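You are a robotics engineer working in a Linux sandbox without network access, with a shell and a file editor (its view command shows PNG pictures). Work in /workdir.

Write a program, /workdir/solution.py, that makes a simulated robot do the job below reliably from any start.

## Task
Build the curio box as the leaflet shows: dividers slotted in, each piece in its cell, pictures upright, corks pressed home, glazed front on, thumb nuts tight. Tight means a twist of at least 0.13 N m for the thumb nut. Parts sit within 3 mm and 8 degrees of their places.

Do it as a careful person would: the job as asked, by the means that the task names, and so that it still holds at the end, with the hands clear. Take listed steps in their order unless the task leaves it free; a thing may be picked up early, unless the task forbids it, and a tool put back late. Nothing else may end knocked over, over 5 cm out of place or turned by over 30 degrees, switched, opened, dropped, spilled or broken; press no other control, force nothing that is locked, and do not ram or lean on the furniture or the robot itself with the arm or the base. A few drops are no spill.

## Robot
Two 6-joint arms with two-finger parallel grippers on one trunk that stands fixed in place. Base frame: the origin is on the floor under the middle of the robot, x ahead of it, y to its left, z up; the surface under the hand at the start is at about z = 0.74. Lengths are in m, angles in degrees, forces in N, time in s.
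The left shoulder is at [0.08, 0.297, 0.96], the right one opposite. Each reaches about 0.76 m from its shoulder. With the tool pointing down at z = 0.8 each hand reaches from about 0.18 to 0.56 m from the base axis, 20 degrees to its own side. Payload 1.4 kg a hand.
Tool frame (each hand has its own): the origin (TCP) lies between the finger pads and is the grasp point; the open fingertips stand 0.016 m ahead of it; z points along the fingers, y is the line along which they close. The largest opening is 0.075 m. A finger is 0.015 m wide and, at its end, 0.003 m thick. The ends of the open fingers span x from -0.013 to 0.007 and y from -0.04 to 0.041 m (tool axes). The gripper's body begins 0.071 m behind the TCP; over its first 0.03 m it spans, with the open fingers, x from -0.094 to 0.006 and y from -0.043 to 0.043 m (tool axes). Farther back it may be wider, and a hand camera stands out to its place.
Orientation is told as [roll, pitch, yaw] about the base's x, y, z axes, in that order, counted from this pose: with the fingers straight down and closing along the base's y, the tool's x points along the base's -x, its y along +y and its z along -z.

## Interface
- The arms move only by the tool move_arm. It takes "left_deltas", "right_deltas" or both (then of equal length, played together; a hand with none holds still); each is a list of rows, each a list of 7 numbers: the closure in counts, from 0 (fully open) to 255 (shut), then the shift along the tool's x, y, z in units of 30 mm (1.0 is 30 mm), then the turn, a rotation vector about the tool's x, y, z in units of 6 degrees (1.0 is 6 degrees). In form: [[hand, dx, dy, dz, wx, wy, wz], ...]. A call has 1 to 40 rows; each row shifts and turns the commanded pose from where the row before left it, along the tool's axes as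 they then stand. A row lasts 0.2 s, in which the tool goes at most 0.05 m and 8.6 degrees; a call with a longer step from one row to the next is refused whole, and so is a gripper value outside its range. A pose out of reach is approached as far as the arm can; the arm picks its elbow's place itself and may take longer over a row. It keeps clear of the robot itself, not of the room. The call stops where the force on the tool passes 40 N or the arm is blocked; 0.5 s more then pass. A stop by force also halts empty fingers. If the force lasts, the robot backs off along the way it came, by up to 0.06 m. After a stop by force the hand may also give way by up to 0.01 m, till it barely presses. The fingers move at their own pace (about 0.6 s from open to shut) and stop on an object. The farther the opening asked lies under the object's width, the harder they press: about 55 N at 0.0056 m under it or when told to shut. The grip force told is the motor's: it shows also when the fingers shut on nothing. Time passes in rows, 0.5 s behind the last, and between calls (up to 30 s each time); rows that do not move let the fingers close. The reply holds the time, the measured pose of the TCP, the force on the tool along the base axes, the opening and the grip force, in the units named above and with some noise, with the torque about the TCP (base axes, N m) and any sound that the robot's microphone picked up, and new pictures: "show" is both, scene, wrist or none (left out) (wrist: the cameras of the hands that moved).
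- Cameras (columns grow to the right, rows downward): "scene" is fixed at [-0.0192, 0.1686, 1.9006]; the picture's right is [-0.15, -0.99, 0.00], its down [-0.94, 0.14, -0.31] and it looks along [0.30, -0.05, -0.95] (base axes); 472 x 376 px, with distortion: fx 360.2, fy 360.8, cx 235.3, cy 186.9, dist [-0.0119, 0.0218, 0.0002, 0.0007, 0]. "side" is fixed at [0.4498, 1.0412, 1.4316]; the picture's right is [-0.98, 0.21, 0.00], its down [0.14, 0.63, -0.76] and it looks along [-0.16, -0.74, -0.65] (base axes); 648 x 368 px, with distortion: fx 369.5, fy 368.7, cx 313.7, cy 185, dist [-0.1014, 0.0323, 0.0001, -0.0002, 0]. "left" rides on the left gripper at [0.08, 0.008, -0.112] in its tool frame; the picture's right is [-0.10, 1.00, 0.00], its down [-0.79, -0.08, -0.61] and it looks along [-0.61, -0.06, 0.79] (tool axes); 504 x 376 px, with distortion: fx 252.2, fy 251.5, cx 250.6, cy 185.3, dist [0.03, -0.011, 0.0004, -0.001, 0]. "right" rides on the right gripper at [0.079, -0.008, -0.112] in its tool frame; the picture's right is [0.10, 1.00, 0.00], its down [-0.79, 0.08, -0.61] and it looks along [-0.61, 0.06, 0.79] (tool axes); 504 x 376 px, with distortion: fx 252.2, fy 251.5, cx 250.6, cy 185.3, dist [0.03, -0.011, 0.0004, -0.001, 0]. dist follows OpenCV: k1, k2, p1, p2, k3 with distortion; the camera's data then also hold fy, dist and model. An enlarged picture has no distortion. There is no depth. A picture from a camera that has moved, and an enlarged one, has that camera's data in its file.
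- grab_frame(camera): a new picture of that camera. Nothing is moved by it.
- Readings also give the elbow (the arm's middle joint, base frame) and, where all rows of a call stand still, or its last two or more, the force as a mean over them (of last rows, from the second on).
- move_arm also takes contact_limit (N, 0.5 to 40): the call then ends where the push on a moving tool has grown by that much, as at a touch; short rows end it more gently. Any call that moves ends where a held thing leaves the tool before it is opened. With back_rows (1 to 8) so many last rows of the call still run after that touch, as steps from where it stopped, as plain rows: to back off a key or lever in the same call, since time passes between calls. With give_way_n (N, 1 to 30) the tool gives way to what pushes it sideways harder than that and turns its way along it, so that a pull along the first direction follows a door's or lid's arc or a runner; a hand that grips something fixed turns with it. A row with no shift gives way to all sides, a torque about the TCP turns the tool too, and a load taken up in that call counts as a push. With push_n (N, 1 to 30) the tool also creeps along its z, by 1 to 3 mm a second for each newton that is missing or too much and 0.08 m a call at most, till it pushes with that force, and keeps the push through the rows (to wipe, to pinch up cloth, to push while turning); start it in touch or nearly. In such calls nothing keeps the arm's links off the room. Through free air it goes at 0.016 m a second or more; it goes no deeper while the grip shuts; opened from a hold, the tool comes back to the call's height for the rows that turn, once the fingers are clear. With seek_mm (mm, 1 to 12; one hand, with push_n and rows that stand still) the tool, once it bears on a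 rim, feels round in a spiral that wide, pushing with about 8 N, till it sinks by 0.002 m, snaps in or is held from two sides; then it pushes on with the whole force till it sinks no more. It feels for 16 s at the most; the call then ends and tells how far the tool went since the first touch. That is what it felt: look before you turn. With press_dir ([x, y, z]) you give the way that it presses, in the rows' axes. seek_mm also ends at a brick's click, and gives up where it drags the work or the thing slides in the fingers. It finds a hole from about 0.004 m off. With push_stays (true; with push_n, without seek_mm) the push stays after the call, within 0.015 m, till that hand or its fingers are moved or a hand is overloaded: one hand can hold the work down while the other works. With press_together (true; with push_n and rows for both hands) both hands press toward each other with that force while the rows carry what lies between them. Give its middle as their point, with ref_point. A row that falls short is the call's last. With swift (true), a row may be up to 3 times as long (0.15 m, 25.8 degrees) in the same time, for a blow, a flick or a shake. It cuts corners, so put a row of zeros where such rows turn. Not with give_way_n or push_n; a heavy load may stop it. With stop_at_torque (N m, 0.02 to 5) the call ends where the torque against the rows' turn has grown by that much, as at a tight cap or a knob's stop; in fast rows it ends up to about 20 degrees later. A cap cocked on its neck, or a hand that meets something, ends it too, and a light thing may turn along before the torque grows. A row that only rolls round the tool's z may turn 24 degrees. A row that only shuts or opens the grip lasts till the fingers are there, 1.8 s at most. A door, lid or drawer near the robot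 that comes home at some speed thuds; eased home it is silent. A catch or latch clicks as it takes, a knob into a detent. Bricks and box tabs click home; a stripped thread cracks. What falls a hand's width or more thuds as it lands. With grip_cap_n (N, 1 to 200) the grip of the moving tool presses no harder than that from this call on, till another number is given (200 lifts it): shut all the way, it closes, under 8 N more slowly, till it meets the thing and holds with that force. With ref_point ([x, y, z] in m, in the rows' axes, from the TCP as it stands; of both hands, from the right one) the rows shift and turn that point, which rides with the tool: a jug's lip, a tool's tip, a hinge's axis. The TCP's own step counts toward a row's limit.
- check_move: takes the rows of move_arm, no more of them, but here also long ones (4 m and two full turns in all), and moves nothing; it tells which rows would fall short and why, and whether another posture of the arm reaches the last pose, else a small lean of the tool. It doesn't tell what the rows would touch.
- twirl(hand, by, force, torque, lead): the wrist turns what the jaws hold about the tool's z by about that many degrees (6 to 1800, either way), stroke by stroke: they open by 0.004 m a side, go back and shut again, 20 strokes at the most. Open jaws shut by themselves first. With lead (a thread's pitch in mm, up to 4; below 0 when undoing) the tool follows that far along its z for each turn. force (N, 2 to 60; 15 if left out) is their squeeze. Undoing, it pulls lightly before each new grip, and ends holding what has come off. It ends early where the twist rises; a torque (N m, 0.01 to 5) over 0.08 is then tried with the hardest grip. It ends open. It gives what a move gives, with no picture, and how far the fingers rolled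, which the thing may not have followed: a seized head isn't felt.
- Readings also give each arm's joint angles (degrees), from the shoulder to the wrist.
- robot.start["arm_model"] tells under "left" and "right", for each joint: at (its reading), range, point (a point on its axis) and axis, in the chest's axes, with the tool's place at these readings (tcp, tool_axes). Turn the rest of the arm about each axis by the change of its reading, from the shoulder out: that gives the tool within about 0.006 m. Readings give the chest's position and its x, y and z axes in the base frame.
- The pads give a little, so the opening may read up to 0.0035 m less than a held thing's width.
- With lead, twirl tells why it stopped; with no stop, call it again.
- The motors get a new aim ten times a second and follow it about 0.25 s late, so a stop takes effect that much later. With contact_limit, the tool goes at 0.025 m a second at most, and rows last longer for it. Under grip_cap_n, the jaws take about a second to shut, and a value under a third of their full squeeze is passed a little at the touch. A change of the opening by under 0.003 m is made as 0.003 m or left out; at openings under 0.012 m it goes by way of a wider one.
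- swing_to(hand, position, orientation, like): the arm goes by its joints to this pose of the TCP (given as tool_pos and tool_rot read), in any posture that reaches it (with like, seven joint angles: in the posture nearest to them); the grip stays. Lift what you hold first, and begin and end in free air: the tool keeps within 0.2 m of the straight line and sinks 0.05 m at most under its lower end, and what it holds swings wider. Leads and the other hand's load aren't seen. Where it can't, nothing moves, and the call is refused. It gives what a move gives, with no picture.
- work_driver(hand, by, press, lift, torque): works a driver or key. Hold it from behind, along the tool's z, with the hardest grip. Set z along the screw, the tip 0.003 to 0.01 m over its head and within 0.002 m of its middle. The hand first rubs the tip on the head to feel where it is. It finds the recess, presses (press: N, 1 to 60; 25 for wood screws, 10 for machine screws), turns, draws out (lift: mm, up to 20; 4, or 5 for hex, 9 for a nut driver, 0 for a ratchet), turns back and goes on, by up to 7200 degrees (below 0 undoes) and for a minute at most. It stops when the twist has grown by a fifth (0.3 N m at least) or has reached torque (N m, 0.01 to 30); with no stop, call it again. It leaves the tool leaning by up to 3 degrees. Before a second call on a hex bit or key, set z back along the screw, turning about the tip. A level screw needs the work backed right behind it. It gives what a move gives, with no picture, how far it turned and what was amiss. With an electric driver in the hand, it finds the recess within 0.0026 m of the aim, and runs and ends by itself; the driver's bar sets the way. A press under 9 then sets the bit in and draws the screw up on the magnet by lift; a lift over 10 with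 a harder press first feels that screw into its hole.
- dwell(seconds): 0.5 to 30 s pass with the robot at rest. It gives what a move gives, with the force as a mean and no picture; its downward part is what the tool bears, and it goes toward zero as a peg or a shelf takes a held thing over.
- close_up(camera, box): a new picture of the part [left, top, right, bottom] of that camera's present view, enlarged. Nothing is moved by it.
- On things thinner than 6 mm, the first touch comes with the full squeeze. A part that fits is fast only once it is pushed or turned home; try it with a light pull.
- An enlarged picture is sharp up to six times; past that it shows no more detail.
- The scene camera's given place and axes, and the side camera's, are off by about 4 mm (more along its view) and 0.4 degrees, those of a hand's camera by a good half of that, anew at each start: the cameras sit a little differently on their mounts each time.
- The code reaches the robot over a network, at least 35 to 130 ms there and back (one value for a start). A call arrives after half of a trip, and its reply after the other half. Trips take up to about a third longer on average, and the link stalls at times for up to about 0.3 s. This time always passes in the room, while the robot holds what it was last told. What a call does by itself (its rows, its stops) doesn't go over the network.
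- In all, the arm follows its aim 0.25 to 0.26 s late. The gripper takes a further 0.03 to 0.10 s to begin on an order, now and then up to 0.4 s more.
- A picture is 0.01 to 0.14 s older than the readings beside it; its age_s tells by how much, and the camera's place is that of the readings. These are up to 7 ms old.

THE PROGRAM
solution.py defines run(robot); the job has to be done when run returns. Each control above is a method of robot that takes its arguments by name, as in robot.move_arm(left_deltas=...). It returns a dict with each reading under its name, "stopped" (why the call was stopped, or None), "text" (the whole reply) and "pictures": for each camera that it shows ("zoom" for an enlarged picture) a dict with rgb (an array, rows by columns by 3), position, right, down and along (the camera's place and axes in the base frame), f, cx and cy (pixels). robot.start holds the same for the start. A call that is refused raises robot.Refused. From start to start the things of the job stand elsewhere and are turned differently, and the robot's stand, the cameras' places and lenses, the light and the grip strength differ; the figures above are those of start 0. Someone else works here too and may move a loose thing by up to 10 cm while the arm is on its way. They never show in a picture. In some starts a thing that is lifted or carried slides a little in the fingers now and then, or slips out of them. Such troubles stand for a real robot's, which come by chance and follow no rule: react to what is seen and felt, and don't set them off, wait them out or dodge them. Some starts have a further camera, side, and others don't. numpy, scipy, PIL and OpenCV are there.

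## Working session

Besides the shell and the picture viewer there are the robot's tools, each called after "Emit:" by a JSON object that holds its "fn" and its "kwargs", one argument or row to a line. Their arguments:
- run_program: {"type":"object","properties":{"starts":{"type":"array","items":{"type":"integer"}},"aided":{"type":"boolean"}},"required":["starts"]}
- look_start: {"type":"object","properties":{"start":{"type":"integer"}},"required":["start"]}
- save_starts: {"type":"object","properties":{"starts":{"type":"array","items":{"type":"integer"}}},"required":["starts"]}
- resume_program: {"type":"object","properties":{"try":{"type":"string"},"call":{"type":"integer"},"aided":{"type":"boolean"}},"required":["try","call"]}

Start 0 reads:
time: 0.0
left_tool_pos: [0.302, 0.2533, 1.0145]
left_tool_rot: [-0.4, 0.1, 0.0]
left_ft_force: [-0.4, -1.2, -0.9]
left_wrist_torque: [-0.02, 0.0, 0.02]
left_width: 0.075
left_finger_force: 0.0
left_joint angles: [9.1, 4.3, 0.0, 92.3, 83.5, 89.6, 9.1]
left_elbow: [0.099, 0.2939, 1.2231]
right_tool_pos: [0.299, -0.3983, 0.9616]
right_tool_rot: [-0.9, 0.4, 0.0]
right_ft_force: [-0.5, -0.2, 0.5]
right_wrist_torque: [0.01, 0.0, -0.01]
right_width: 0.075
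right_finger_force: 0.0
right_joint angles: [-18.7, 6.2, 0.0, 102.3, 71.6, 90.9, -18.7]
right_elbow: [0.1059, -0.3161, 1.2221]
chest position: [0.0002, -0.0, 0.96]
chest axes: [[1.0, 0.0004, 0.0], [-0.0004, 1.0, 0.0], [0.0, 0.0, 1.0]]
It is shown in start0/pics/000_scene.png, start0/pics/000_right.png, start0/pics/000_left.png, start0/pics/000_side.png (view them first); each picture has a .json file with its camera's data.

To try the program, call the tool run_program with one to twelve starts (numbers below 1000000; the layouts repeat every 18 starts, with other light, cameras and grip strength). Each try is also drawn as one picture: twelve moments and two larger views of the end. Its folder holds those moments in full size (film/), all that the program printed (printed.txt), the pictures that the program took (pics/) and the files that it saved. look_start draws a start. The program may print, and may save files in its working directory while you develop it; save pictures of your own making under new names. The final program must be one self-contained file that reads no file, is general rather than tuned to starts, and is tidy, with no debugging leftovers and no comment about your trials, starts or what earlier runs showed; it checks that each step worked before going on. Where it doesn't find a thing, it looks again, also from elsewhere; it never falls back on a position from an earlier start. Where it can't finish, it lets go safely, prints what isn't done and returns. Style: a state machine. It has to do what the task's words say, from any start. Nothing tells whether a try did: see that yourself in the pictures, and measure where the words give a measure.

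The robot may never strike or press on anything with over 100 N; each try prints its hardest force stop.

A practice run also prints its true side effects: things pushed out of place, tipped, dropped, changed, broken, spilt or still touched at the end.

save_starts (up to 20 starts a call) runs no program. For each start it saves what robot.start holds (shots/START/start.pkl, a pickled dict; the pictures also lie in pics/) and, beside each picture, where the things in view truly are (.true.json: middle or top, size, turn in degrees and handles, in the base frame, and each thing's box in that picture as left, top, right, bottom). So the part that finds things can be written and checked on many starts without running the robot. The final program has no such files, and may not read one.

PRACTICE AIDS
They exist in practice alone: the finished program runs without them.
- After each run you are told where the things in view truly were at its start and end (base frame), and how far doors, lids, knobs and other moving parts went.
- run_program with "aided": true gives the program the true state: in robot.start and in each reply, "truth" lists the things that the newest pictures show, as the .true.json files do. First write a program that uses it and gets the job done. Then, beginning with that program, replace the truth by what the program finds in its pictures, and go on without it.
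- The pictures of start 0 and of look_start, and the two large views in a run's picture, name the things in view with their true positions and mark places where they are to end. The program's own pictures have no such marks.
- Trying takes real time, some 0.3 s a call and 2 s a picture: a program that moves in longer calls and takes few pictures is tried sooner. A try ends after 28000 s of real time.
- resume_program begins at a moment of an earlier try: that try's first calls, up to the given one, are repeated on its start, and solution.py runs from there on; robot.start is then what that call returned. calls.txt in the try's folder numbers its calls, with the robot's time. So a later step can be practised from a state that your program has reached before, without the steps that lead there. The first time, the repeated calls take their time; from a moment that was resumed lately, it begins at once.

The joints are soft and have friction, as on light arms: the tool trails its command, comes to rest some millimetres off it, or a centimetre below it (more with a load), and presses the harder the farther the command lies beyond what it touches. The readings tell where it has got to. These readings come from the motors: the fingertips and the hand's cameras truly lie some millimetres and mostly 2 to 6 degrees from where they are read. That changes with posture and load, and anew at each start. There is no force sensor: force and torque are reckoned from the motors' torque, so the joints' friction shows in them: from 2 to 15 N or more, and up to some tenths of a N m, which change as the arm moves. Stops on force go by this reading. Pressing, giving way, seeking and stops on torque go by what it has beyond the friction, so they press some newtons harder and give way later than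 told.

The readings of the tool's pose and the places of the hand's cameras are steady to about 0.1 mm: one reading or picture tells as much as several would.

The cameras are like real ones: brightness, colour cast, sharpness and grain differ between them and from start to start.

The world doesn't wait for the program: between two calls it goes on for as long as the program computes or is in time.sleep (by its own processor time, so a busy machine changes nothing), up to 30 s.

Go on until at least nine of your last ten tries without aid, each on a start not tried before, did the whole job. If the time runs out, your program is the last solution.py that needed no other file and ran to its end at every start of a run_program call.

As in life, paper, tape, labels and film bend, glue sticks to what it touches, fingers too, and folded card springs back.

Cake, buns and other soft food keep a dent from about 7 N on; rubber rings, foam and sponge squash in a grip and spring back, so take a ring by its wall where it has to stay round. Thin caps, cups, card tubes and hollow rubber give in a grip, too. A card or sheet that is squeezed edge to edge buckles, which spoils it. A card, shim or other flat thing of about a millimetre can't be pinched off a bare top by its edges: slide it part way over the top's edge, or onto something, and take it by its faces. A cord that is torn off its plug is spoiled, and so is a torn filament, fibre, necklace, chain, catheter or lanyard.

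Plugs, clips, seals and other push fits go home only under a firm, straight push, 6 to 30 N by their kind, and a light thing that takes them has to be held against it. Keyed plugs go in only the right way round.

```bash
cd /workdir; ls -laR . | head -60; nproc; free -g; python3 -V; pip list 2>/dev/null | head -80
```

```text
.:
total 16
drwxr-xr-x  4 agent agent 4096 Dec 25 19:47 .
drwxr-xr-x 22 root  root  4096 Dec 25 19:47 ..
drwxr-xr-x  2 agent agent 4096 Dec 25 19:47 pics
drwxr-xr-x  3 agent agent 4096 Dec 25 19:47 start0

./pics:
total 8
drwxr-xr-x 2 agent agent 4096 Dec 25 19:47 .
drwxr-xr-x 4 agent agent 4096 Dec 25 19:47 ..

./start0:
total 12
drwxr-xr-x 3 agent agent 4096 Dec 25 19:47 .
drwxr-xr-x 4 agent agent 4096 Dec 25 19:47 ..
drwxr-xr-x 2 agent agent 4096 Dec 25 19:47 pics

./start0/pics:
total 1168
drwxr-xr-x 2 agent agent   4096 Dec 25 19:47 .
drwxr-xr-x 3 agent agent   4096 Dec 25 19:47 ..
-rw-r--r-- 1 agent agent    273 Jan  1  1970 000_left.json
-rw-r--r-- 1 agent agent 247707 Jan  1  1970 000_left.png
-rw-r--r-- 1 agent agent    274 Jan  1  1970 000_right.json
-rw-r--r-- 1 agent agent 272762 Jan  1  1970 000_right.png
-rw-r--r-- 1 agent agent    277 Jan  1  1970 000_scene.json
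-rw-r--r-- 1 agent agent 281088 Jan  1  1970 000_scene.png
-rw-r--r-- 1 agent agent    276 Jan  1  1970 000_side.json
-rw-r--r-- 1 agent agent 362183 Jan  1  1970 000_side.png
2
               total        used        free      shared  buff/cache   available
Mem:               3           0           3           0           0           3
Swap:              0           0           0
Python 3.13.15
```

View /workdir/start0/pics/000_scene.png

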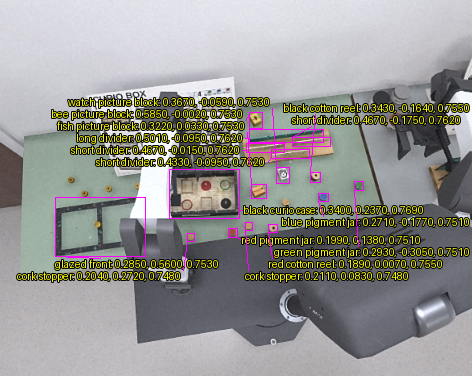

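View /workdir/start0/pics/000_right.png

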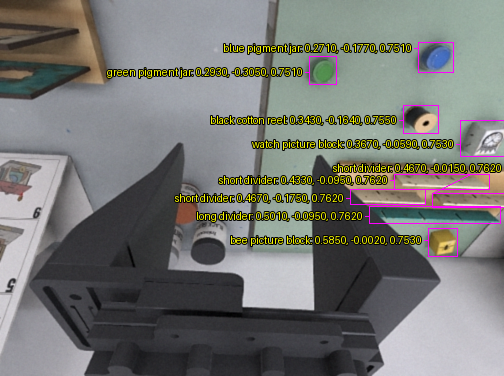

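View /workdir/start0/pics/000_left.png

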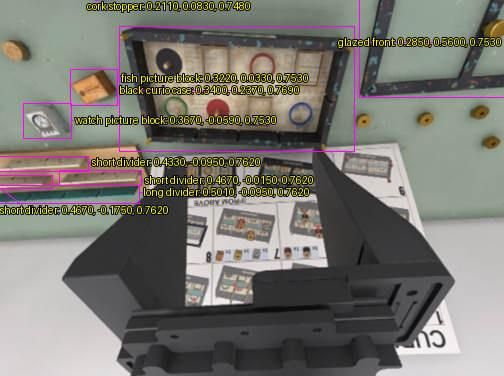

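View /workdir/start0/pics/000_side.png

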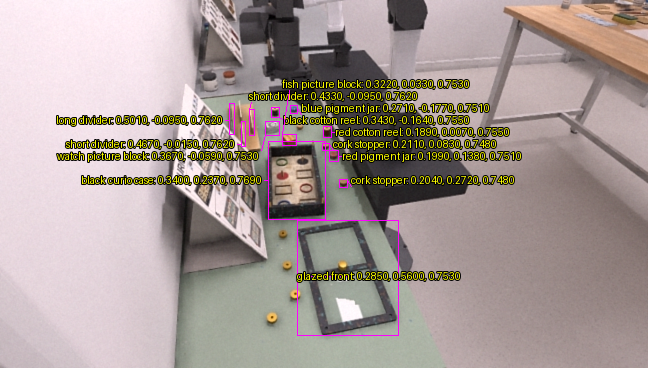

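Emit:
{"fn": "save_starts", "kwargs": {
  "starts": [0,1,2,3,4,5,6,7,8,9,10,11,12,13,14,15,16,17]
}}

```text
shots/0: start.pkl, pics/000_scene.true.json, pics/000_right.true.json, pics/000_left.true.json, pics/000_side.true.json
shots/1: start.pkl, pics/000_scene.true.json, pics/000_right.true.json, pics/000_left.true.json, pics/000_side.true.json
shots/2: start.pkl, pics/000_scene.true.json, pics/000_right.true.json, pics/000_left.true.json, pics/000_side.true.json
shots/3: start.pkl, pics/000_scene.true.json, pics/000_right.true.json, pics/000_left.true.json, pics/000_side.true.json
shots/4: start.pkl, pics/000_scene.true.json, pics/000_right.true.json, pics/000_left.true.json, pics/000_side.true.json
shots/5: start.pkl, pics/000_scene.true.json, pics/000_right.true.json, pics/000_left.true.json, pics/000_side.true.json
shots/6: start.pkl, pics/000_scene.true.json, pics/000_right.true.json, pics/000_left.true.json, pics/000_side.true.json
shots/7: start.pkl, pics/000_scene.true.json, pics/000_right.true.json, pics/000_left.true.json, pics/000_side.true.json
shots/8: start.pkl, pics/000_scene.true.json, pics/000_right.true.json, pics/000_left.true.json, pics/000_side.true.json
shots/9: start.pkl, pics/000_scene.true.json, pics/000_right.true.json, pics/000_left.true.json, pics/000_side.true.json
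shots/10: start.pkl, pics/000_scene.true.json, pics/000_right.true.json, pics/000_left.true.json, pics/000_side.true.json
shots/11: start.pkl, pics/000_scene.true.json, pics/000_right.true.json, pics/000_left.true.json, pics/000_side.true.json
shots/12: start.pkl, pics/000_scene.true.json, pics/000_right.true.json, pics/000_left.true.json, pics/000_side.true.json
shots/13: start.pkl, pics/000_scene.true.json, pics/000_right.true.json, pics/000_left.true.json, pics/000_side.true.json
shots/14: start.pkl, pics/000_scene.true.json, pics/000_right.true.json, pics/000_left.true.json, pics/000_side.true.json
shots/15: start.pkl, pics/000_scene.true.json, pics/000_right.true.json, pics/000_left.true.json, pics/000_side.true.json
shots/16: start.pkl, pics/000_scene.true.json, pics/000_right.true.json, pics/000_left.true.json, pics/000_side.true.json
shots/17: start.pkl, pics/000_scene.true.json, pics/000_right.true.json, pics/000_left.true.json, pics/000_side.true.json
```

```bash
cd /workdir; cat start0/pics/*.json; python3 -c "
import numpy, scipy, cv2, PIL; print(numpy.__version__, scipy.__version__, cv2.__version__, PIL.__version__)
import importlib
for m in ['matplotlib','sklearn','torch','skimage','numba','mujoco']:
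    try: importlib.import_module(m); print(m,'ok')
    except Exception as e: print(m,'no')
"; which gcc g++ cc; df -h /workdir
```

```text
{"position": [0.2222, 0.2606, 1.1262], "right": [0.097, 0.9953, -0.0065], "down": [0.7887, -0.0729, 0.6105], "along": [0.6071, -0.0644, -0.792], "f": 252.2, "cx": 250.6, "cy": 185.3, "fy": 251.5, "dist": [0.03, -0.011, 0.0004, -0.001, 0], "model": "radial", "age_s": 0.046}{"position": [0.2204, -0.4043, 1.0743], "right": [-0.0968, 0.9952, -0.0142], "down": [0.7925, 0.0857, 0.6038], "along": [0.6021, 0.0473, -0.797], "f": 252.2, "cx": 250.6, "cy": 185.3, "fy": 251.5, "dist": [0.03, -0.011, 0.0004, -0.001, 0], "model": "radial", "age_s": 0.039}{"position": [-0.0192, 0.1686, 1.9006], "right": [-0.1509, -0.9885, 0.0], "down": [-0.9405, 0.1436, -0.3081], "along": [0.3046, -0.0465, -0.9514], "f": 360.2, "cx": 235.3, "cy": 186.9, "fy": 360.8, "dist": [-0.0119, 0.0218, 0.0002, 0.0007, 0], "model": "radial", "age_s": 0.04}{"position": [0.4498, 1.0412, 1.4316], "right": [-0.978, 0.2087, 0.0], "down": [0.1355, 0.6349, -0.7606], "along": [-0.1587, -0.7439, -0.6492], "f": 369.5, "cx": 313.7, "cy": 185.0, "fy": 368.7, "dist": [-0.1014, 0.0323, 0.0001, -0.0002, 0], "model": "radial", "age_s": 0.024}2.3.5 1.16.1 4.12.0 12.3.0
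matplotlib no
sklearn no
torch no
skimage no
numba no
mujoco ok
Filesystem      Size  Used Avail Use% Mounted on
/dev/vda        252G  1.4G   80G   2% /which: no gcc in (/usr/local/sbin:/usr/local/bin:/usr/sbin:/usr/bin:/sbin:/bin)
which: no g++ in (/usr/local/sbin:/usr/local/bin:/usr/sbin:/usr/bin:/sbin:/bin)
which: no cc in (/usr/local/sbin:/usr/local/bin:/usr/sbin:/usr/bin:/sbin:/bin)
```

```bash
cd /workdir; ls -R shots/0; cat shots/0/pics/000_scene.true.json; echo; python3 -c "
import pickle
d=pickle.load(open('shots/0/start.pkl','rb'))
for k,v in d.items():
    if k=='pictures':
        for c,p in v.items(): print(c,{a:(b if a!='rgb' else b.shape) for a,b in p.items()})
    else: print(k,':',v)
"
```

```text
shots/0:
pics
start.pkl

shots/0/pics:
000_left.json
000_left.png
000_left.true.json
000_right.json
000_right.png
000_right.true.json
000_scene.json
000_scene.png
000_scene.true.json
000_side.json
000_side.png
000_side.true.json
{"time_s": 0.0, "things": [{"name": "black curio case", "centre": [0.34, 0.237, 0.769], "size": [0.271, 0.143, 0.058], "yaw": -96.0, "tilt": 0, "foot_top_z": [0.74, 0.797], "box": [169, 169, 239, 218]}, {"name": "long divider", "centre": [0.501, -0.095, 0.762], "size": [0.258, 0.003, 0.035], "yaw": -90.0, "tilt": 0, "foot_top_z": [0.745, 0.78], "box": [249, 129, 323, 142]}, {"name": "short divider", "centre": [0.467, -0.015, 0.762], "size": [0.13, 0.003, 0.035], "yaw": -90.0, "tilt": 0, "foot_top_z": [0.745, 0.78], "box": [246, 143, 284, 152]}, {"name": "short divider", "centre": [0.467, -0.175, 0.762], "size": [0.13, 0.003, 0.035], "yaw": -90.0, "tilt": 0, "foot_top_z": [0.745, 0.78], "box": [292, 137, 330, 146]}, {"name": "short divider", "centre": [0.433, -0.095, 0.762], "size": [0.13, 0.003, 0.035], "yaw": -90.0, "tilt": 0, "foot_top_z":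 [0.745, 0.78], "box": [271, 149, 309, 158]}, {"name": "red pigment jar", "centre": [0.199, 0.138, 0.751], "size": [0.028, 0.028, 0.023], "yaw": -116.0, "tilt": 0, "foot_top_z": [0.74, 0.763], "box": [228, 228, 237, 237]}, {"name": "blue pigment jar", "centre": [0.271, -0.177, 0.751], "size": [0.028, 0.028, 0.023], "yaw": -17.0, "tilt": 0, "foot_top_z": [0.74, 0.763], "box": [318, 193, 328, 201]}, {"name": "green pigment jar", "centre": [0.293, -0.305, 0.751], "size": [0.028, 0.028, 0.023], "yaw": -122.0, "tilt": 0, "foot_top_z": [0.74, 0.763], "box": [354, 181, 363, 190]}, {"name": "red cotton reel", "centre": [0.189, 0.007, 0.755], "size": [0.025, 0.025, 0.03], "yaw": 137.0, "tilt": 0, "foot_top_z": [0.74, 0.77], "box": [268, 224, 277, 232]}, {"name": "black cotton reel", "centre": [0.343, -0.164, 0.755], "size": [0.025, 0.025, 0.03], "yaw": -175.0, "tilt": 0, "foot_top_z": [0.74, 0.77], "box": [310, 172, 320, 182]}, {"name": "fish picture block", "centre": [0.322, 0.033, 0.753], "size": [0.03, 0.04, 0.026], "yaw": -164.0, "tilt": 0, "foot_top_z": [0.74, 0.766], "box": [251, 184, 266, 198]}, {"name": "bee picture block", "centre": [0.585, -0.002, 0.753], "size": [0.03, 0.04, 0.026], "yaw": 110.0, "tilt": 0, "foot_top_z": [0.74, 0.766], "box": [249, 112, 262, 128]}, {"name": "watch picture block", "centre": [0.367, -0.059, 0.753], "size": [0.03, 0.04, 0.026], "yaw": -81.0, "tilt": 0, "foot_top_z": [0.74, 0.766], "box": [276, 167, 289, 183]}, {"name": "glazed front", "centre": [0.285, 0.56, 0.753], "size": [0.285, 0.157, 0.027], "yaw": -90.0, "tilt": 0, "foot_top_z": [0.74, 0.767], "box": [55, 197, 145, 256]}, {"name": "cork stopper", "centre": [0.211, 0.083, 0.748], "size": [0.023, 0.023, 0.016], "yaw": -7.0, "tilt": 0, "foot_top_z": [0.74, 0.756], "box": [245, 222, 252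, 230]}, {"name": "cork stopper", "centre": [0.204, 0.272, 0.748], "size": [0.023, 0.023, 0.016], "yaw": 49.0, "tilt": 0, "foot_top_z": [0.74, 0.756], "box": [187, 233, 194, 241]}]}
stopped : None
text : time: 0.0
left_tool_pos: [0.302, 0.2533, 1.0145]
left_tool_rot: [-0.4, 0.1, 0.0]
left_ft_force: [-0.4, -1.2, -0.9]
left_wrist_torque: [-0.02, 0.0, 0.02]
left_width: 0.075
left_finger_force: 0.0
left_joint angles: [9.1, 4.3, 0.0, 92.3, 83.5, 89.6, 9.1]
left_elbow: [0.099, 0.2939, 1.2231]
right_tool_pos: [0.299, -0.3983, 0.9616]
right_tool_rot: [-0.9, 0.4, 0.0]
right_ft_force: [-0.5, -0.2, 0.5]
right_wrist_torque: [0.01, 0.0, -0.01]
right_width: 0.075
right_finger_force: 0.0
right_joint angles: [-18.7, 6.2, 0.0, 102.3, 71.6, 90.9, -18.7]
right_elbow: [0.1059, -0.3161, 1.2221]
chest position: [0.0002, -0.0, 0.96]
chest axes: [[1.0, 0.0004, 0.0], [-0.0004, 1.0, 0.0], [0.0, 0.0, 1.0]]
time : 0.0
left_tool_pos : [0.302, 0.2533, 1.0145]
left_tool_rot : [-0.4, 0.1, 0.0]
left_ft_force : [-0.4, -1.2, -0.9]
left_wrist_torque : [-0.02, 0.0, 0.02]
left_width : 0.075
left_finger_force : 0.0
left_joint angles : [9.1, 4.3, 0.0, 92.3, 83.5, 89.6, 9.1]
left_elbow : [0.099, 0.2939, 1.2231]
right_tool_pos : [0.299, -0.3983, 0.9616]
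right_tool_rot : [-0.9, 0.4, 0.0]
right_ft_force : [-0.5, -0.2, 0.5]
right_wrist_torque : [0.01, 0.0, -0.01]
right_width : 0.075
right_finger_force : 0.0
right_joint angles : [-18.7, 6.2, 0.0, 102.3, 71.6, 90.9, -18.7]
right_elbow : [0.1059, -0.3161, 1.2221]
chest position : [0.0002, -0.0, 0.96]
chest axes : [[1.0, 0.0004, 0.0], [-0.0004, 1.0, 0.0], [0.0, 0.0, 1.0]]
scene {'position': array([-0.0192,  0.1686,  1.9006]), 'right': array([-0.1509, -0.9885,  0.    ]), 'down': array([-0.9405,  0.1436, -0.3081]), 'along': array([ 0.3046, -0.0465, -0.9514]), 'f': 360.2, 'cx': 235.3, 'cy': 186.9, 'fy': 360.8, 'dist': array([-0.0119,  0.0218,  0.0002,  0.0007,  0.    ]), 'model': 'radial', 'age_s': 0.04, 'rgb': (376, 472, 3)}
right {'position': array([ 0.2204, -0.4043,  1.0743]), 'right': array([-0.0968,  0.9952, -0.0142]), 'down': array([0.7925, 0.0857, 0.6038]), 'along': array([ 0.6021,  0.0473, -0.797 ]), 'f': 252.2, 'cx': 250.6, 'cy': 185.3, 'fy': 251.5, 'dist': array([ 0.03  , -0.011 ,  0.0004, -0.001 ,  0.    ]), 'model': 'radial', 'age_s': 0.039, 'rgb': (376, 504, 3)}
left {'position': array([0.2222, 0.2606, 1.1262]), 'right': array([ 0.097 ,  0.9953, -0.0065]), 'down': array([ 0.7887, -0.0729,  0.6105]), 'along': array([ 0.6071, -0.0644, -0.792 ]), 'f': 252.2, 'cx': 250.6, 'cy': 185.3, 'fy': 251.5, 'dist': array([ 0.03  , -0.011 ,  0.0004, -0.001 ,  0.    ]), 'model': 'radial', 'age_s': 0.046, 'rgb': (376, 504, 3)}
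side {'position': array([0.4498, 1.0412, 1.4316]), 'right': array([-0.978 ,  0.2087,  0.    ]), 'down': array([ 0.1355,  0.6349, -0.7606]), 'along': array([-0.1587, -0.7439, -0.6492]), 'f': 369.5, 'cx': 313.7, 'cy': 185.0, 'fy': 368.7, 'dist': array([-1.014e-01,  3.230e-02,  1.000e-04, -2.000e-04,  0.000e+00]), 'model': 'radial', 'age_s': 0.024, 'rgb': (368, 648, 3)}
arm_model : {'left': {'at': [9.09, 4.3, 0.0, 92.28, 83.46, 89.63, 9.11], 'range': [[-148.0, 173.0], [-88.0, 118.0], [0.0, 0.0], [2.0, 175.0], [-88.0, 88.0], [2.0, 178.0], [-118.0, 118.0]], 'point': [[0.06, 0.3, -0.0409], [0.0797, 0.2968, 0.0], [0.0797, 0.2968, 0.0], [0.0993, 0.2937, 0.2633], [0.3464, 0.2542, 0.2948], [0.3854, 0.2479, 0.2208], [0.3463, 0.254, 0.1855]], 'axis': [[0.0, 0.0, -1.0], [0.158, 0.9874, 0.0], [0.0, 0.0, 0.0], [0.158, 0.9874, 0.0], [0.158, 0.9874, 0.0], [0.9874, -0.158, -0.0008], [0.0018, 0.0063, 1.0]], 'slides': [False, False, False, False, False, False, False], 'tcp': [0.3021, 0.2531, 0.0546], 'tool_axes': [[-1.0, -0.0004, 0.0018], [-0.0004, 1.0, -0.0063], [-0.0018, -0.0063, -1.0]]}, 'right': {'at': [-18.67, 6.25, 0.0, 102.29, 71.62, 90.95, -18.65], 'range': [[-148.0, 173.0], [-88.0, 118.0], [0.0, 0.0], [2.0, 175.0], [-88.0, 88.0], [2.0, 178.0], [-118.0, 118.0]], 'point': [[0.06, -0.3, -0.0409], [0.079, -0.3064, 0.0], [0.079, -0.3064, 0.0], [0.1062, -0.3156, 0.2624], [0.3443, -0.3961, 0.2414], [0.3815, -0.4087, 0.1673], [0.3438, -0.3965, 0.1321]], 'axis': [[0.0, 0.0, 1.0], [0.3202, 0.9474, 0.0], [0.0, 0.0, 0.0], [0.3202, 0.9474, 0.0], [0.3202, 0.9474, 0.0], [-0.9474, 0.3202, 0.0026], [-0.0078, -0.0148, -0.9999]], 'slides': [False, False, False, False, False, False, False], 'tcp': [0.2988, -0.3985, 0.0015], 'tool_axes': [[-1.0, 0.0005, 0.0078], [0.0003, 0.9999, -0.0148], [-0.0078, -0.0148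, -0.9999]]}}
```

```bash
cd /workdir; mkdir -p v; cat > mont.py <<'E'
import pickle,cv2,numpy as np,sys
def load(s): return pickle.load(open(f'shots/{s}/start.pkl','rb'))
for k in range(3):
    ims=[]
    for s in range(6*k,6*k+6):
        d=load(s)
        im=d['pictures']['scene']['rgb'][50:310,:,::-1]
        im=cv2.resize(im,None,fx=1.8,fy=1.8,interpolation=cv2.INTER_CUBIC)
        cv2.putText(im,str(s),(10,30),0,1,(0,0,255),2)
        ims.append(im)
    cv2.imwrite(f'v/scene{k}.png',np.vstack([np.hstack(ims[i:i+2]) for i in (0,2,4)]))
E
python3 mont.py
python3 -c "
import json
for s in range(18):
    t=json.load(open(f'shots/{s}/pics/000_scene.true.json'))
    names={}
    import glob
    for f in glob.glob(f'shots/{s}/pics/*.true.json'):
        for x in json.load(open(f))['things']:
            names[(x['name'],tuple(x['centre']))]=x
    print('==',s)
    for k,x in sorted(names.items()): print('  ',x['name'],x['centre'],x['size'],x['yaw'],{a:b for a,b in x.items() if a not in('name','centre','size','yaw','box','foot_top_z','tilt')} or '')
"
```

```text
== 0
   bee picture block [0.585, -0.002, 0.753] [0.03, 0.04, 0.026] 110.0 
   black cotton reel [0.343, -0.164, 0.755] [0.025, 0.025, 0.03] -175.0 
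   black curio case [0.34, 0.237, 0.769] [0.271, 0.143, 0.058] -96.0 
   blue pigment jar [0.271, -0.177, 0.751] [0.028, 0.028, 0.023] -17.0 
   cork stopper [0.204, 0.272, 0.748] [0.023, 0.023, 0.016] 49.0 
   cork stopper [0.211, 0.083, 0.748] [0.023, 0.023, 0.016] -7.0 
   fish picture block [0.322, 0.033, 0.753] [0.03, 0.04, 0.026] -164.0 
   glazed front [0.285, 0.56, 0.753] [0.285, 0.157, 0.027] -90.0 
   green pigment jar [0.293, -0.305, 0.751] [0.028, 0.028, 0.023] -122.0 
   long divider [0.501, -0.095, 0.762] [0.258, 0.003, 0.035] -90.0 
   red cotton reel [0.189, 0.007, 0.755] [0.025, 0.025, 0.03] 137.0 
   red pigment jar [0.199, 0.138, 0.751] [0.028, 0.028, 0.023] -116.0 
   short divider [0.433, -0.095, 0.762] [0.13, 0.003, 0.035] -90.0 
   short divider [0.467, -0.175, 0.762] [0.13, 0.003, 0.035] -90.0 
   short divider [0.467, -0.015, 0.762] [0.13, 0.003, 0.035] -90.0 
   watch picture block [0.367, -0.059, 0.753] [0.03, 0.04, 0.026] -81.0 
== 1
   bee picture block [0.499, -0.348, 0.753] [0.03, 0.04, 0.026] -162.0 
   black cotton reel [0.354, -0.227, 0.755] [0.025, 0.025, 0.03] -13.0 
   black curio case [0.492, 0.011, 0.769] [0.271, 0.143, 0.058] -91.0 
   blue pigment jar [0.368, 0.02, 0.751] [0.028, 0.028, 0.023] -31.0 
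   cork stopper [0.41, -0.358, 0.748] [0.023, 0.023, 0.016] 156.0 
   cork stopper [0.518, -0.278, 0.748] [0.023, 0.023, 0.016] -124.0 
   fish picture block [0.465, -0.173, 0.753] [0.03, 0.04, 0.026] 86.0 
   glazed front [0.434, 0.337, 0.753] [0.285, 0.157, 0.027] -87.0 
   green pigment jar [0.338, -0.392, 0.751] [0.028, 0.028, 0.023] 176.0 
   long divider [0.685, -0.328, 0.762] [0.258, 0.003, 0.035] -99.0 
   red cotton reel [0.518, -0.185, 0.755] [0.025, 0.025, 0.03] 83.0 
   red pigment jar [0.361, -0.478, 0.751] [0.028, 0.028, 0.023] 126.0 
   short divider [0.618, -0.318, 0.762] [0.13, 0.003, 0.035] -99.0 
   short divider [0.64, -0.402, 0.762] [0.13, 0.003, 0.035] -99.0 
   short divider [0.664, -0.244, 0.762] [0.13, 0.003, 0.035] -99.0 
   watch picture block [0.42, -0.24, 0.753] [0.03, 0.04, 0.026] -70.0 
== 2
   bee picture block [0.635, -0.077, 0.753] [0.03, 0.04, 0.026] -47.0 
   black cotton reel [0.238, -0.227, 0.755] [0.025, 0.025, 0.03] -1.0 
   black curio case [0.401, 0.146, 0.769] [0.271, 0.143, 0.058] -90.0 
   blue pigment jar [0.617, -0.306, 0.751] [0.028, 0.028, 0.023] 141.0 
   cork stopper [0.332, -0.138, 0.748] [0.023, 0.023, 0.016] 33.0 
   cork stopper [0.431, -0.192, 0.748] [0.023, 0.023, 0.016] -149.0 
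   fish picture block [0.386, -0.096, 0.753] [0.03, 0.04, 0.026] -7.0 
   glazed front [0.33, 0.453, 0.753] [0.285, 0.157, 0.027] -89.0 
   green pigment jar [0.261, -0.293, 0.751] [0.028, 0.028, 0.023] -92.0 
   long divider [0.551, -0.195, 0.762] [0.258, 0.003, 0.035] -90.0 
   red cotton reel [0.322, -0.086, 0.755] [0.025, 0.025, 0.03] -12.0 
   red pigment jar [0.262, 0.016, 0.751] [0.028, 0.028, 0.023] -115.0 
   short divider [0.483, -0.195, 0.762] [0.13, 0.003, 0.035] -90.0 
   short divider [0.517, -0.275, 0.762] [0.13, 0.003, 0.035] -90.0 
   short divider [0.517, -0.115, 0.762] [0.13, 0.003, 0.035] -90.0 
   watch picture block [0.418, -0.369, 0.753] [0.03, 0.04, 0.026] -19.0 
== 3
   bee picture block [0.426, -0.33, 0.753] [0.03, 0.04, 0.026] 118.0 
   black cotton reel [0.493, -0.154, 0.755] [0.025, 0.025, 0.03] 38.0 
   black curio case [0.453, 0.036, 0.769] [0.271, 0.143, 0.058] -97.0 
   blue pigment jar [0.438, -0.166, 0.751] [0.028, 0.028, 0.023] -58.0 
   cork stopper [0.328, -0.079, 0.748] [0.023, 0.023, 0.016] -18.0 
   cork stopper [0.386, -0.21, 0.748] [0.023, 0.023, 0.016] 67.0 
   fish picture block [0.723, -0.283, 0.753] [0.03, 0.04, 0.026] -20.0 
   glazed front [0.426, 0.37, 0.753] [0.285, 0.157, 0.027] -92.0 
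   green pigment jar [0.451, -0.406, 0.751] [0.028, 0.028, 0.023] 170.0 
   long divider [0.645, -0.341, 0.762] [0.258, 0.003, 0.035] -90.0 
   red cotton reel [0.497, -0.222, 0.755] [0.025, 0.025, 0.03] -67.0 
   red pigment jar [0.383, -0.154, 0.751] [0.028, 0.028, 0.023] 0.0 
   short divider [0.577, -0.342, 0.762] [0.13, 0.003, 0.035] -90.0 
   short divider [0.611, -0.421, 0.762] [0.13, 0.003, 0.035] -90.0 
   short divider [0.611, -0.261, 0.762] [0.13, 0.003, 0.035] -90.0 
   watch picture block [0.484, -0.348, 0.753] [0.03, 0.04, 0.026] -178.0 
== 4
   bee picture block [0.786, -0.138, 0.753] [0.03, 0.04, 0.026] 161.0 
   black cotton reel [0.538, -0.231, 0.755] [0.025, 0.025, 0.03] -163.0 
   black curio case [0.522, 0.135, 0.769] [0.271, 0.143, 0.058] -89.0 
   blue pigment jar [0.357, -0.145, 0.751] [0.028, 0.028, 0.023] 59.0 
   cork stopper [0.4, -0.059, 0.748] [0.023, 0.023, 0.016] 110.0 
   cork stopper [0.559, -0.185, 0.748] [0.023, 0.023, 0.016] -151.0 
   fish picture block [0.496, -0.063, 0.753] [0.03, 0.04, 0.026] -65.0 
   glazed front [0.478, 0.522, 0.753] [0.285, 0.157, 0.027] -91.0 
   green pigment jar [0.551, -0.33, 0.751] [0.028, 0.028, 0.023] -77.0 
   long divider [0.713, -0.172, 0.762] [0.258, 0.003, 0.035] -83.0 
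   red cotton reel [0.403, -0.264, 0.755] [0.025, 0.025, 0.03] -17.0 
   red pigment jar [0.411, 0.155, 0.751] [0.028, 0.028, 0.023] 84.0 
   short divider [0.645, -0.181, 0.762] [0.13, 0.003, 0.035] -83.0 
   short divider [0.669, -0.097, 0.762] [0.13, 0.003, 0.035] -83.0 
   short divider [0.689, -0.256, 0.762] [0.13, 0.003, 0.035] -83.0 
   watch picture block [0.494, -0.153, 0.753] [0.03, 0.04, 0.026] 55.0 
== 5
   bee picture block [0.7, -0.367, 0.753] [0.03, 0.04, 0.026] -109.0 
   black cotton reel [0.362, -0.371, 0.755] [0.025, 0.025, 0.03] -178.0 
   black curio case [0.498, 0.091, 0.769] [0.271, 0.143, 0.058] -90.0 
   blue pigment jar [0.362, 0.075, 0.751] [0.028, 0.028, 0.023] 46.0 
   cork stopper [0.384, -0.316, 0.748] [0.023, 0.023, 0.016] -100.0 
   cork stopper [0.444, -0.096, 0.748] [0.023, 0.023, 0.016] -72.0 
   fish picture block [0.359, -0.009, 0.753] [0.03, 0.04, 0.026] 78.0 
   glazed front [0.431, 0.418, 0.753] [0.285, 0.157, 0.027] -91.0 
   green pigment jar [0.751, -0.175, 0.751] [0.028, 0.028, 0.023] -155.0 
   long divider [0.642, -0.26, 0.762] [0.258, 0.003, 0.035] -89.0 
   red cotton reel [0.39, -0.249, 0.755] [0.025, 0.025, 0.03] 129.0 
   red pigment jar [0.461, -0.345, 0.751] [0.028, 0.028, 0.023] 47.0 
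   short divider [0.574, -0.261, 0.762] [0.13, 0.003, 0.035] -89.0 
   short divider [0.606, -0.181, 0.762] [0.13, 0.003, 0.035] -89.0 
   short divider [0.609, -0.341, 0.762] [0.13, 0.003, 0.035] -89.0 
   watch picture block [0.467, -0.428, 0.753] [0.03, 0.04, 0.026] -23.0 
== 6
   bee picture block [0.224, -0.14, 0.753] [0.03, 0.04, 0.026] -173.0 
   black cotton reel [0.279, -0.134, 0.755] [0.025, 0.025, 0.03] -147.0 
   black curio case [0.343, 0.214, 0.769] [0.271, 0.143, 0.058] -85.0 
   blue pigment jar [0.327, -0.203, 0.751] [0.028, 0.028, 0.023] 104.0 
   cork stopper [0.224, 0.138, 0.748] [0.023, 0.023, 0.016] 109.0 
   cork stopper [0.244, 0.035, 0.748] [0.023, 0.023, 0.016] 34.0 
   fish picture block [0.595, -0.055, 0.753] [0.03, 0.04, 0.026] -6.0 
   glazed front [0.266, 0.565, 0.753] [0.285, 0.157, 0.027] -92.0 
   green pigment jar [0.327, -0.024, 0.751] [0.028, 0.028, 0.023] 175.0 
   long divider [0.501, -0.095, 0.762] [0.258, 0.003, 0.035] -90.0 
   red cotton reel [0.241, -0.226, 0.755] [0.025, 0.025, 0.03] -54.0 
   red pigment jar [0.377, 0.028, 0.751] [0.028, 0.028, 0.023] 142.0 
   short divider [0.433, -0.095, 0.762] [0.13, 0.003, 0.035] -90.0 
   short divider [0.467, -0.175, 0.762] [0.13, 0.003, 0.035] -90.0 
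   short divider [0.467, -0.015, 0.762] [0.13, 0.003, 0.035] -90.0 
   watch picture block [0.26, -0.014, 0.753] [0.03, 0.04, 0.026] 81.0 
== 7
   bee picture block [0.423, -0.16, 0.753] [0.03, 0.04, 0.026] 23.0 
   black cotton reel [0.341, -0.177, 0.755] [0.025, 0.025, 0.03] 132.0 
   black curio case [0.479, 0.217, 0.769] [0.271, 0.143, 0.058] -95.0 
   blue pigment jar [0.346, -0.127, 0.751] [0.028, 0.028, 0.023] 101.0 
   cork stopper [0.351, 0.342, 0.748] [0.023, 0.023, 0.016] 38.0 
   cork stopper [0.513, -0.256, 0.748] [0.023, 0.023, 0.016] 47.0 
   fish picture block [0.518, -0.024, 0.753] [0.03, 0.04, 0.026] -41.0 
   glazed front [0.422, 0.538, 0.753] [0.285, 0.157, 0.027] -84.0 
   green pigment jar [0.44, -0.015, 0.751] [0.028, 0.028, 0.023] -49.0 
   long divider [0.655, -0.14, 0.762] [0.258, 0.003, 0.035] -90.0 
   red cotton reel [0.358, -0.227, 0.755] [0.025, 0.025, 0.03] 104.0 
   red pigment jar [0.365, -0.069, 0.751] [0.028, 0.028, 0.023] 28.0 
   short divider [0.587, -0.14, 0.762] [0.13, 0.003, 0.035] -90.0 
   short divider [0.621, -0.06, 0.762] [0.13, 0.003, 0.035] -90.0 
   short divider [0.622, -0.22, 0.762] [0.13, 0.003, 0.035] -90.0 
   watch picture block [0.414, -0.299, 0.753] [0.03, 0.04, 0.026] 20.0 
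== 8
   bee picture block [0.391, -0.177, 0.753] [0.03, 0.04, 0.026] -150.0 
   black cotton reel [0.426, -0.322, 0.755] [0.025, 0.025, 0.03] 146.0 
   black curio case [0.46, 0.093, 0.769] [0.271, 0.143, 0.058] -89.0 
   blue pigment jar [0.349, 0.019, 0.751] [0.028, 0.028, 0.023] 40.0 
   cork stopper [0.322, -0.203, 0.748] [0.023, 0.023, 0.016] -156.0 
   cork stopper [0.428, -0.45, 0.748] [0.023, 0.023, 0.016] 139.0 
   fish picture block [0.659, -0.142, 0.753] [0.03, 0.04, 0.026] 99.0 
   glazed front [0.381, 0.416, 0.753] [0.285, 0.157, 0.027] -94.0 
   green pigment jar [0.705, -0.291, 0.751] [0.028, 0.028, 0.023] 153.0 
   long divider [0.593, -0.257, 0.762] [0.258, 0.003, 0.035] -90.0 
   red cotton reel [0.462, -0.099, 0.755] [0.025, 0.025, 0.03] 127.0 
   red pigment jar [0.309, -0.145, 0.751] [0.028, 0.028, 0.023] -19.0 
   short divider [0.525, -0.258, 0.762] [0.13, 0.003, 0.035] -90.0 
   short divider [0.558, -0.178, 0.762] [0.13, 0.003, 0.035] -90.0 
   short divider [0.559, -0.338, 0.762] [0.13, 0.003, 0.035] -90.0 
   watch picture block [0.358, -0.321, 0.753] [0.03, 0.04, 0.026] 20.0 
== 9
   bee picture block [0.382, -0.372, 0.753] [0.03, 0.04, 0.026] -117.0 
   black cotton reel [0.516, -0.352, 0.755] [0.025, 0.025, 0.03] -49.0 
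   black curio case [0.481, 0.041, 0.769] [0.271, 0.143, 0.058] -93.0 
   blue pigment jar [0.375, -0.282, 0.751] [0.028, 0.028, 0.023] -143.0 
   cork stopper [0.354, 0.002, 0.748] [0.023, 0.023, 0.016] -158.0 
   cork stopper [0.484, -0.188, 0.748] [0.023, 0.023, 0.016] 72.0 
   fish picture block [0.356, -0.158, 0.753] [0.03, 0.04, 0.026] -43.0 
   glazed front [0.44, 0.357, 0.753] [0.285, 0.157, 0.027] -94.0 
   green pigment jar [0.38, -0.457, 0.751] [0.028, 0.028, 0.023] 46.0 
   long divider [0.67, -0.317, 0.762] [0.258, 0.003, 0.035] -82.0 
   red cotton reel [0.319, -0.386, 0.755] [0.025, 0.025, 0.03] 46.0 
   red pigment jar [0.435, -0.22, 0.751] [0.028, 0.028, 0.023] 112.0 
   short divider [0.603, -0.326, 0.762] [0.13, 0.003, 0.035] -82.0 
   short divider [0.626, -0.243, 0.762] [0.13, 0.003, 0.035] -82.0 
   short divider [0.647, -0.401, 0.762] [0.13, 0.003, 0.035] -82.0 
   watch picture block [0.353, -0.075, 0.753] [0.03, 0.04, 0.026] 0.0 
== 10
   bee picture block [0.363, -0.267, 0.753] [0.03, 0.04, 0.026] -24.0 
   black cotton reel [0.628, -0.252, 0.755] [0.025, 0.025, 0.03] -171.0 
   black curio case [0.37, 0.099, 0.769] [0.271, 0.143, 0.058] -90.0 
   blue pigment jar [0.608, -0.168, 0.751] [0.028, 0.028, 0.023] 140.0 
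   cork stopper [0.254, 0.134, 0.748] [0.023, 0.023, 0.016] -153.0 
   cork stopper [0.403, -0.121, 0.748] [0.023, 0.023, 0.016] 175.0 
   fish picture block [0.283, -0.431, 0.753] [0.03, 0.04, 0.026] -95.0 
   glazed front [0.304, 0.406, 0.753] [0.285, 0.157, 0.027] -93.0 
   green pigment jar [0.379, -0.076, 0.751] [0.028, 0.028, 0.023] 79.0 
   long divider [0.551, -0.245, 0.762] [0.258, 0.003, 0.035] -90.0 
   red cotton reel [0.238, -0.337, 0.755] [0.025, 0.025, 0.03] 163.0 
   red pigment jar [0.319, -0.108, 0.751] [0.028, 0.028, 0.023] -110.0 
   short divider [0.483, -0.245, 0.762] [0.13, 0.003, 0.035] -90.0 
   short divider [0.517, -0.325, 0.762] [0.13, 0.003, 0.035] -90.0 
   short divider [0.517, -0.165, 0.762] [0.13, 0.003, 0.035] -90.0 
   watch picture block [0.298, -0.271, 0.753] [0.03, 0.04, 0.026] -77.0 
== 11
   bee picture block [0.328, -0.247, 0.753] [0.03, 0.04, 0.026] 150.0 
   black cotton reel [0.423, -0.294, 0.755] [0.025, 0.025, 0.03] 72.0 
   black curio case [0.384, 0.129, 0.769] [0.271, 0.143, 0.058] -91.0 
   blue pigment jar [0.397, -0.352, 0.751] [0.028, 0.028, 0.023] 60.0 
   cork stopper [0.249, 0.17, 0.748] [0.023, 0.023, 0.016] 129.0 
   cork stopper [0.383, -0.163, 0.748] [0.023, 0.023, 0.016] -6.0 
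   fish picture block [0.435, -0.056, 0.753] [0.03, 0.04, 0.026] -177.0 
   glazed front [0.318, 0.461, 0.753] [0.285, 0.157, 0.027] -84.0 
   green pigment jar [0.384, -0.082, 0.751] [0.028, 0.028, 0.023] -3.0 
   long divider [0.561, -0.233, 0.762] [0.258, 0.003, 0.035] -89.0 
   red cotton reel [0.301, -0.177, 0.755] [0.025, 0.025, 0.03] -61.0 
   red pigment jar [0.263, 0.266, 0.751] [0.028, 0.028, 0.023] -52.0 
   short divider [0.493, -0.234, 0.762] [0.13, 0.003, 0.035] -89.0 
   short divider [0.526, -0.154, 0.762] [0.13, 0.003, 0.035] -89.0 
   short divider [0.528, -0.314, 0.762] [0.13, 0.003, 0.035] -89.0 
   watch picture block [0.266, 0.019, 0.753] [0.03, 0.04, 0.026] -80.0 
== 12
   bee picture block [0.755, -0.199, 0.753] [0.03, 0.04, 0.026] -73.0 
   black cotton reel [0.528, -0.104, 0.755] [0.025, 0.025, 0.03] 174.0 
   black curio case [0.482, 0.132, 0.769] [0.271, 0.143, 0.058] -93.0 
   blue pigment jar [0.342, 0.013, 0.751] [0.028, 0.028, 0.023] 167.0 
   cork stopper [0.351, -0.216, 0.748] [0.023, 0.023, 0.016] -36.0 
   cork stopper [0.355, 0.109, 0.748] [0.023, 0.023, 0.016] -152.0 
   fish picture block [0.353, -0.093, 0.753] [0.03, 0.04, 0.026] -146.0 
   glazed front [0.423, 0.454, 0.753] [0.285, 0.157, 0.027] -88.0 
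   green pigment jar [0.401, -0.188, 0.751] [0.028, 0.028, 0.023] -118.0 
   long divider [0.66, -0.22, 0.762] [0.258, 0.003, 0.035] -88.0 
   red cotton reel [0.445, -0.322, 0.755] [0.025, 0.025, 0.03] -151.0 
   red pigment jar [0.416, -0.267, 0.751] [0.028, 0.028, 0.023] 21.0 
   short divider [0.592, -0.222, 0.762] [0.13, 0.003, 0.035] -88.0 
   short divider [0.624, -0.141, 0.762] [0.13, 0.003, 0.035] -88.0 
   short divider [0.629, -0.301, 0.762] [0.13, 0.003, 0.035] -88.0 
   watch picture block [0.417, -0.386, 0.753] [0.03, 0.04, 0.026] 102.0 
== 13
   bee picture block [0.278, -0.329, 0.753] [0.03, 0.04, 0.026] -49.0 
   black cotton reel [0.539, -0.253, 0.755] [0.025, 0.025, 0.03] -1.0 
   black curio case [0.356, 0.094, 0.769] [0.271, 0.143, 0.058] 89.0 
   blue pigment jar [0.193, 0.077, 0.751] [0.028, 0.028, 0.023] 59.0 
   cork stopper [0.224, -0.097, 0.748] [0.023, 0.023, 0.016] 15.0 
   cork stopper [0.233, -0.049, 0.748] [0.023, 0.023, 0.016] -78.0 
   fish picture block [0.326, -0.109, 0.753] [0.03, 0.04, 0.026] 56.0 
   glazed front [0.267, 0.403, 0.753] [0.285, 0.157, 0.027] -93.0 
   green pigment jar [0.195, -0.312, 0.751] [0.028, 0.028, 0.023] -144.0 
   long divider [0.469, -0.264, 0.762] [0.258, 0.003, 0.035] -91.0 
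   red cotton reel [0.296, -0.207, 0.755] [0.025, 0.025, 0.03] -125.0 
   red pigment jar [0.227, -0.252, 0.751] [0.028, 0.028, 0.023] -71.0 
   short divider [0.401, -0.262, 0.762] [0.13, 0.003, 0.035] -91.0 
   short divider [0.433, -0.343, 0.762] [0.13, 0.003, 0.035] -91.0 
   short divider [0.437, -0.183, 0.762] [0.13, 0.003, 0.035] -91.0 
   watch picture block [0.579, -0.169, 0.753] [0.03, 0.04, 0.026] 68.0 
== 14
   bee picture block [0.291, -0.221, 0.753] [0.03, 0.04, 0.026] -157.0 
   black cotton reel [0.295, -0.32, 0.755] [0.025, 0.025, 0.03] 39.0 
   black curio case [0.436, 0.075, 0.769] [0.271, 0.143, 0.058] 99.0 
   blue pigment jar [0.302, 0.078, 0.751] [0.028, 0.028, 0.023] -151.0 
   cork stopper [0.298, -0.014, 0.748] [0.023, 0.023, 0.016] -52.0 
   cork stopper [0.355, -0.215, 0.748] [0.023, 0.023, 0.016] 101.0 
   fish picture block [0.371, -0.299, 0.753] [0.03, 0.04, 0.026] 15.0 
   glazed front [0.395, 0.434, 0.753] [0.285, 0.157, 0.027] -88.0 
   green pigment jar [0.386, -0.416, 0.751] [0.028, 0.028, 0.023] -27.0 
   long divider [0.598, -0.294, 0.762] [0.258, 0.003, 0.035] -91.0 
   red cotton reel [0.419, -0.216, 0.755] [0.025, 0.025, 0.03] -43.0 
   red pigment jar [0.398, -0.16, 0.751] [0.028, 0.028, 0.023] -144.0 
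   short divider [0.53, -0.293, 0.762] [0.13, 0.003, 0.035] -91.0 
   short divider [0.563, -0.373, 0.762] [0.13, 0.003, 0.035] -91.0 
   short divider [0.566, -0.213, 0.762] [0.13, 0.003, 0.035] -91.0 
   watch picture block [0.427, -0.29, 0.753] [0.03, 0.04, 0.026] -83.0 
== 15
   bee picture block [0.668, -0.218, 0.753] [0.03, 0.04, 0.026] 126.0 
   black cotton reel [0.444, -0.285, 0.755] [0.025, 0.025, 0.03] -115.0 
   black curio case [0.416, 0.082, 0.769] [0.271, 0.143, 0.058] -99.0 
   blue pigment jar [0.651, -0.148, 0.751] [0.028, 0.028, 0.023] 75.0 
   cork stopper [0.283, 0.049, 0.748] [0.023, 0.023, 0.016] 145.0 
   cork stopper [0.286, -0.45, 0.748] [0.023, 0.023, 0.016] -180.0 
   fish picture block [0.427, -0.179, 0.753] [0.03, 0.04, 0.026] 80.0 
   glazed front [0.348, 0.433, 0.753] [0.285, 0.157, 0.027] -91.0 
   green pigment jar [0.43, -0.442, 0.751] [0.028, 0.028, 0.023] -25.0 
   long divider [0.59, -0.3, 0.762] [0.258, 0.003, 0.035] -87.0 
   red cotton reel [0.293, -0.328, 0.755] [0.025, 0.025, 0.03] -157.0 
   red pigment jar [0.354, -0.27, 0.751] [0.028, 0.028, 0.023] 24.0 
   short divider [0.523, -0.303, 0.762] [0.13, 0.003, 0.035] -87.0 
   short divider [0.553, -0.222, 0.762] [0.13, 0.003, 0.035] -87.0 
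   short divider [0.56, -0.382, 0.762] [0.13, 0.003, 0.035] -87.0 
   watch picture block [0.367, -0.181, 0.753] [0.03, 0.04, 0.026] 177.0 
== 16
   bee picture block [0.751, -0.232, 0.753] [0.03, 0.04, 0.026] -161.0 
   black cotton reel [0.389, -0.337, 0.755] [0.025, 0.025, 0.03] -178.0 
   black curio case [0.485, 0.021, 0.769] [0.271, 0.143, 0.058] -84.0 
   blue pigment jar [0.753, -0.404, 0.751] [0.028, 0.028, 0.023] 83.0 
   cork stopper [0.362, 0.105, 0.748] [0.023, 0.023, 0.016] 36.0 
   cork stopper [0.37, -0.108, 0.748] [0.023, 0.023, 0.016] 19.0 
   fish picture block [0.365, -0.052, 0.753] [0.03, 0.04, 0.026] 10.0 
   glazed front [0.44, 0.349, 0.753] [0.285, 0.157, 0.027] -86.0 
   green pigment jar [0.437, -0.294, 0.751] [0.028, 0.028, 0.023] -27.0 
   long divider [0.642, -0.321, 0.762] [0.258, 0.003, 0.035] -89.0 
   red cotton reel [0.418, -0.225, 0.755] [0.025, 0.025, 0.03] -122.0 
   red pigment jar [0.501, -0.167, 0.751] [0.028, 0.028, 0.023] -129.0 
   short divider [0.574, -0.322, 0.762] [0.13, 0.003, 0.035] -89.0 
   short divider [0.607, -0.242, 0.762] [0.13, 0.003, 0.035] -89.0 
   short divider [0.609, -0.402, 0.762] [0.13, 0.003, 0.035] -89.0 
   watch picture block [0.414, -0.399, 0.753] [0.03, 0.04, 0.026] -118.0 
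== 17
   bee picture block [0.454, -0.275, 0.753] [0.03, 0.04, 0.026] -103.0 
   black cotton reel [0.48, -0.343, 0.755] [0.025, 0.025, 0.03] 164.0 
   black curio case [0.48, 0.125, 0.769] [0.271, 0.143, 0.058] -89.0 
   blue pigment jar [0.366, -0.106, 0.751] [0.028, 0.028, 0.023] -175.0 
   cork stopper [0.338, -0.239, 0.748] [0.023, 0.023, 0.016] -5.0 
   cork stopper [0.351, 0.091, 0.748] [0.023, 0.023, 0.016] 147.0 
   fish picture block [0.716, -0.329, 0.753] [0.03, 0.04, 0.026] -158.0 
   glazed front [0.417, 0.466, 0.753] [0.285, 0.157, 0.027] -86.0 
   green pigment jar [0.365, 0.03, 0.751] [0.028, 0.028, 0.023] 134.0 
   long divider [0.651, -0.195, 0.762] [0.258, 0.003, 0.035] -90.0 
   red cotton reel [0.4, -0.214, 0.755] [0.025, 0.025, 0.03] -140.0 
   red pigment jar [0.371, -0.031, 0.751] [0.028, 0.028, 0.023] 69.0 
   short divider [0.583, -0.195, 0.762] [0.13, 0.003, 0.035] -90.0 
   short divider [0.617, -0.275, 0.762] [0.13, 0.003, 0.035] -90.0 
   short divider [0.617, -0.115, 0.762] [0.13, 0.003, 0.035] -90.0 
   watch picture block [0.755, -0.119, 0.753] [0.03, 0.04, 0.026] 147.0 
```

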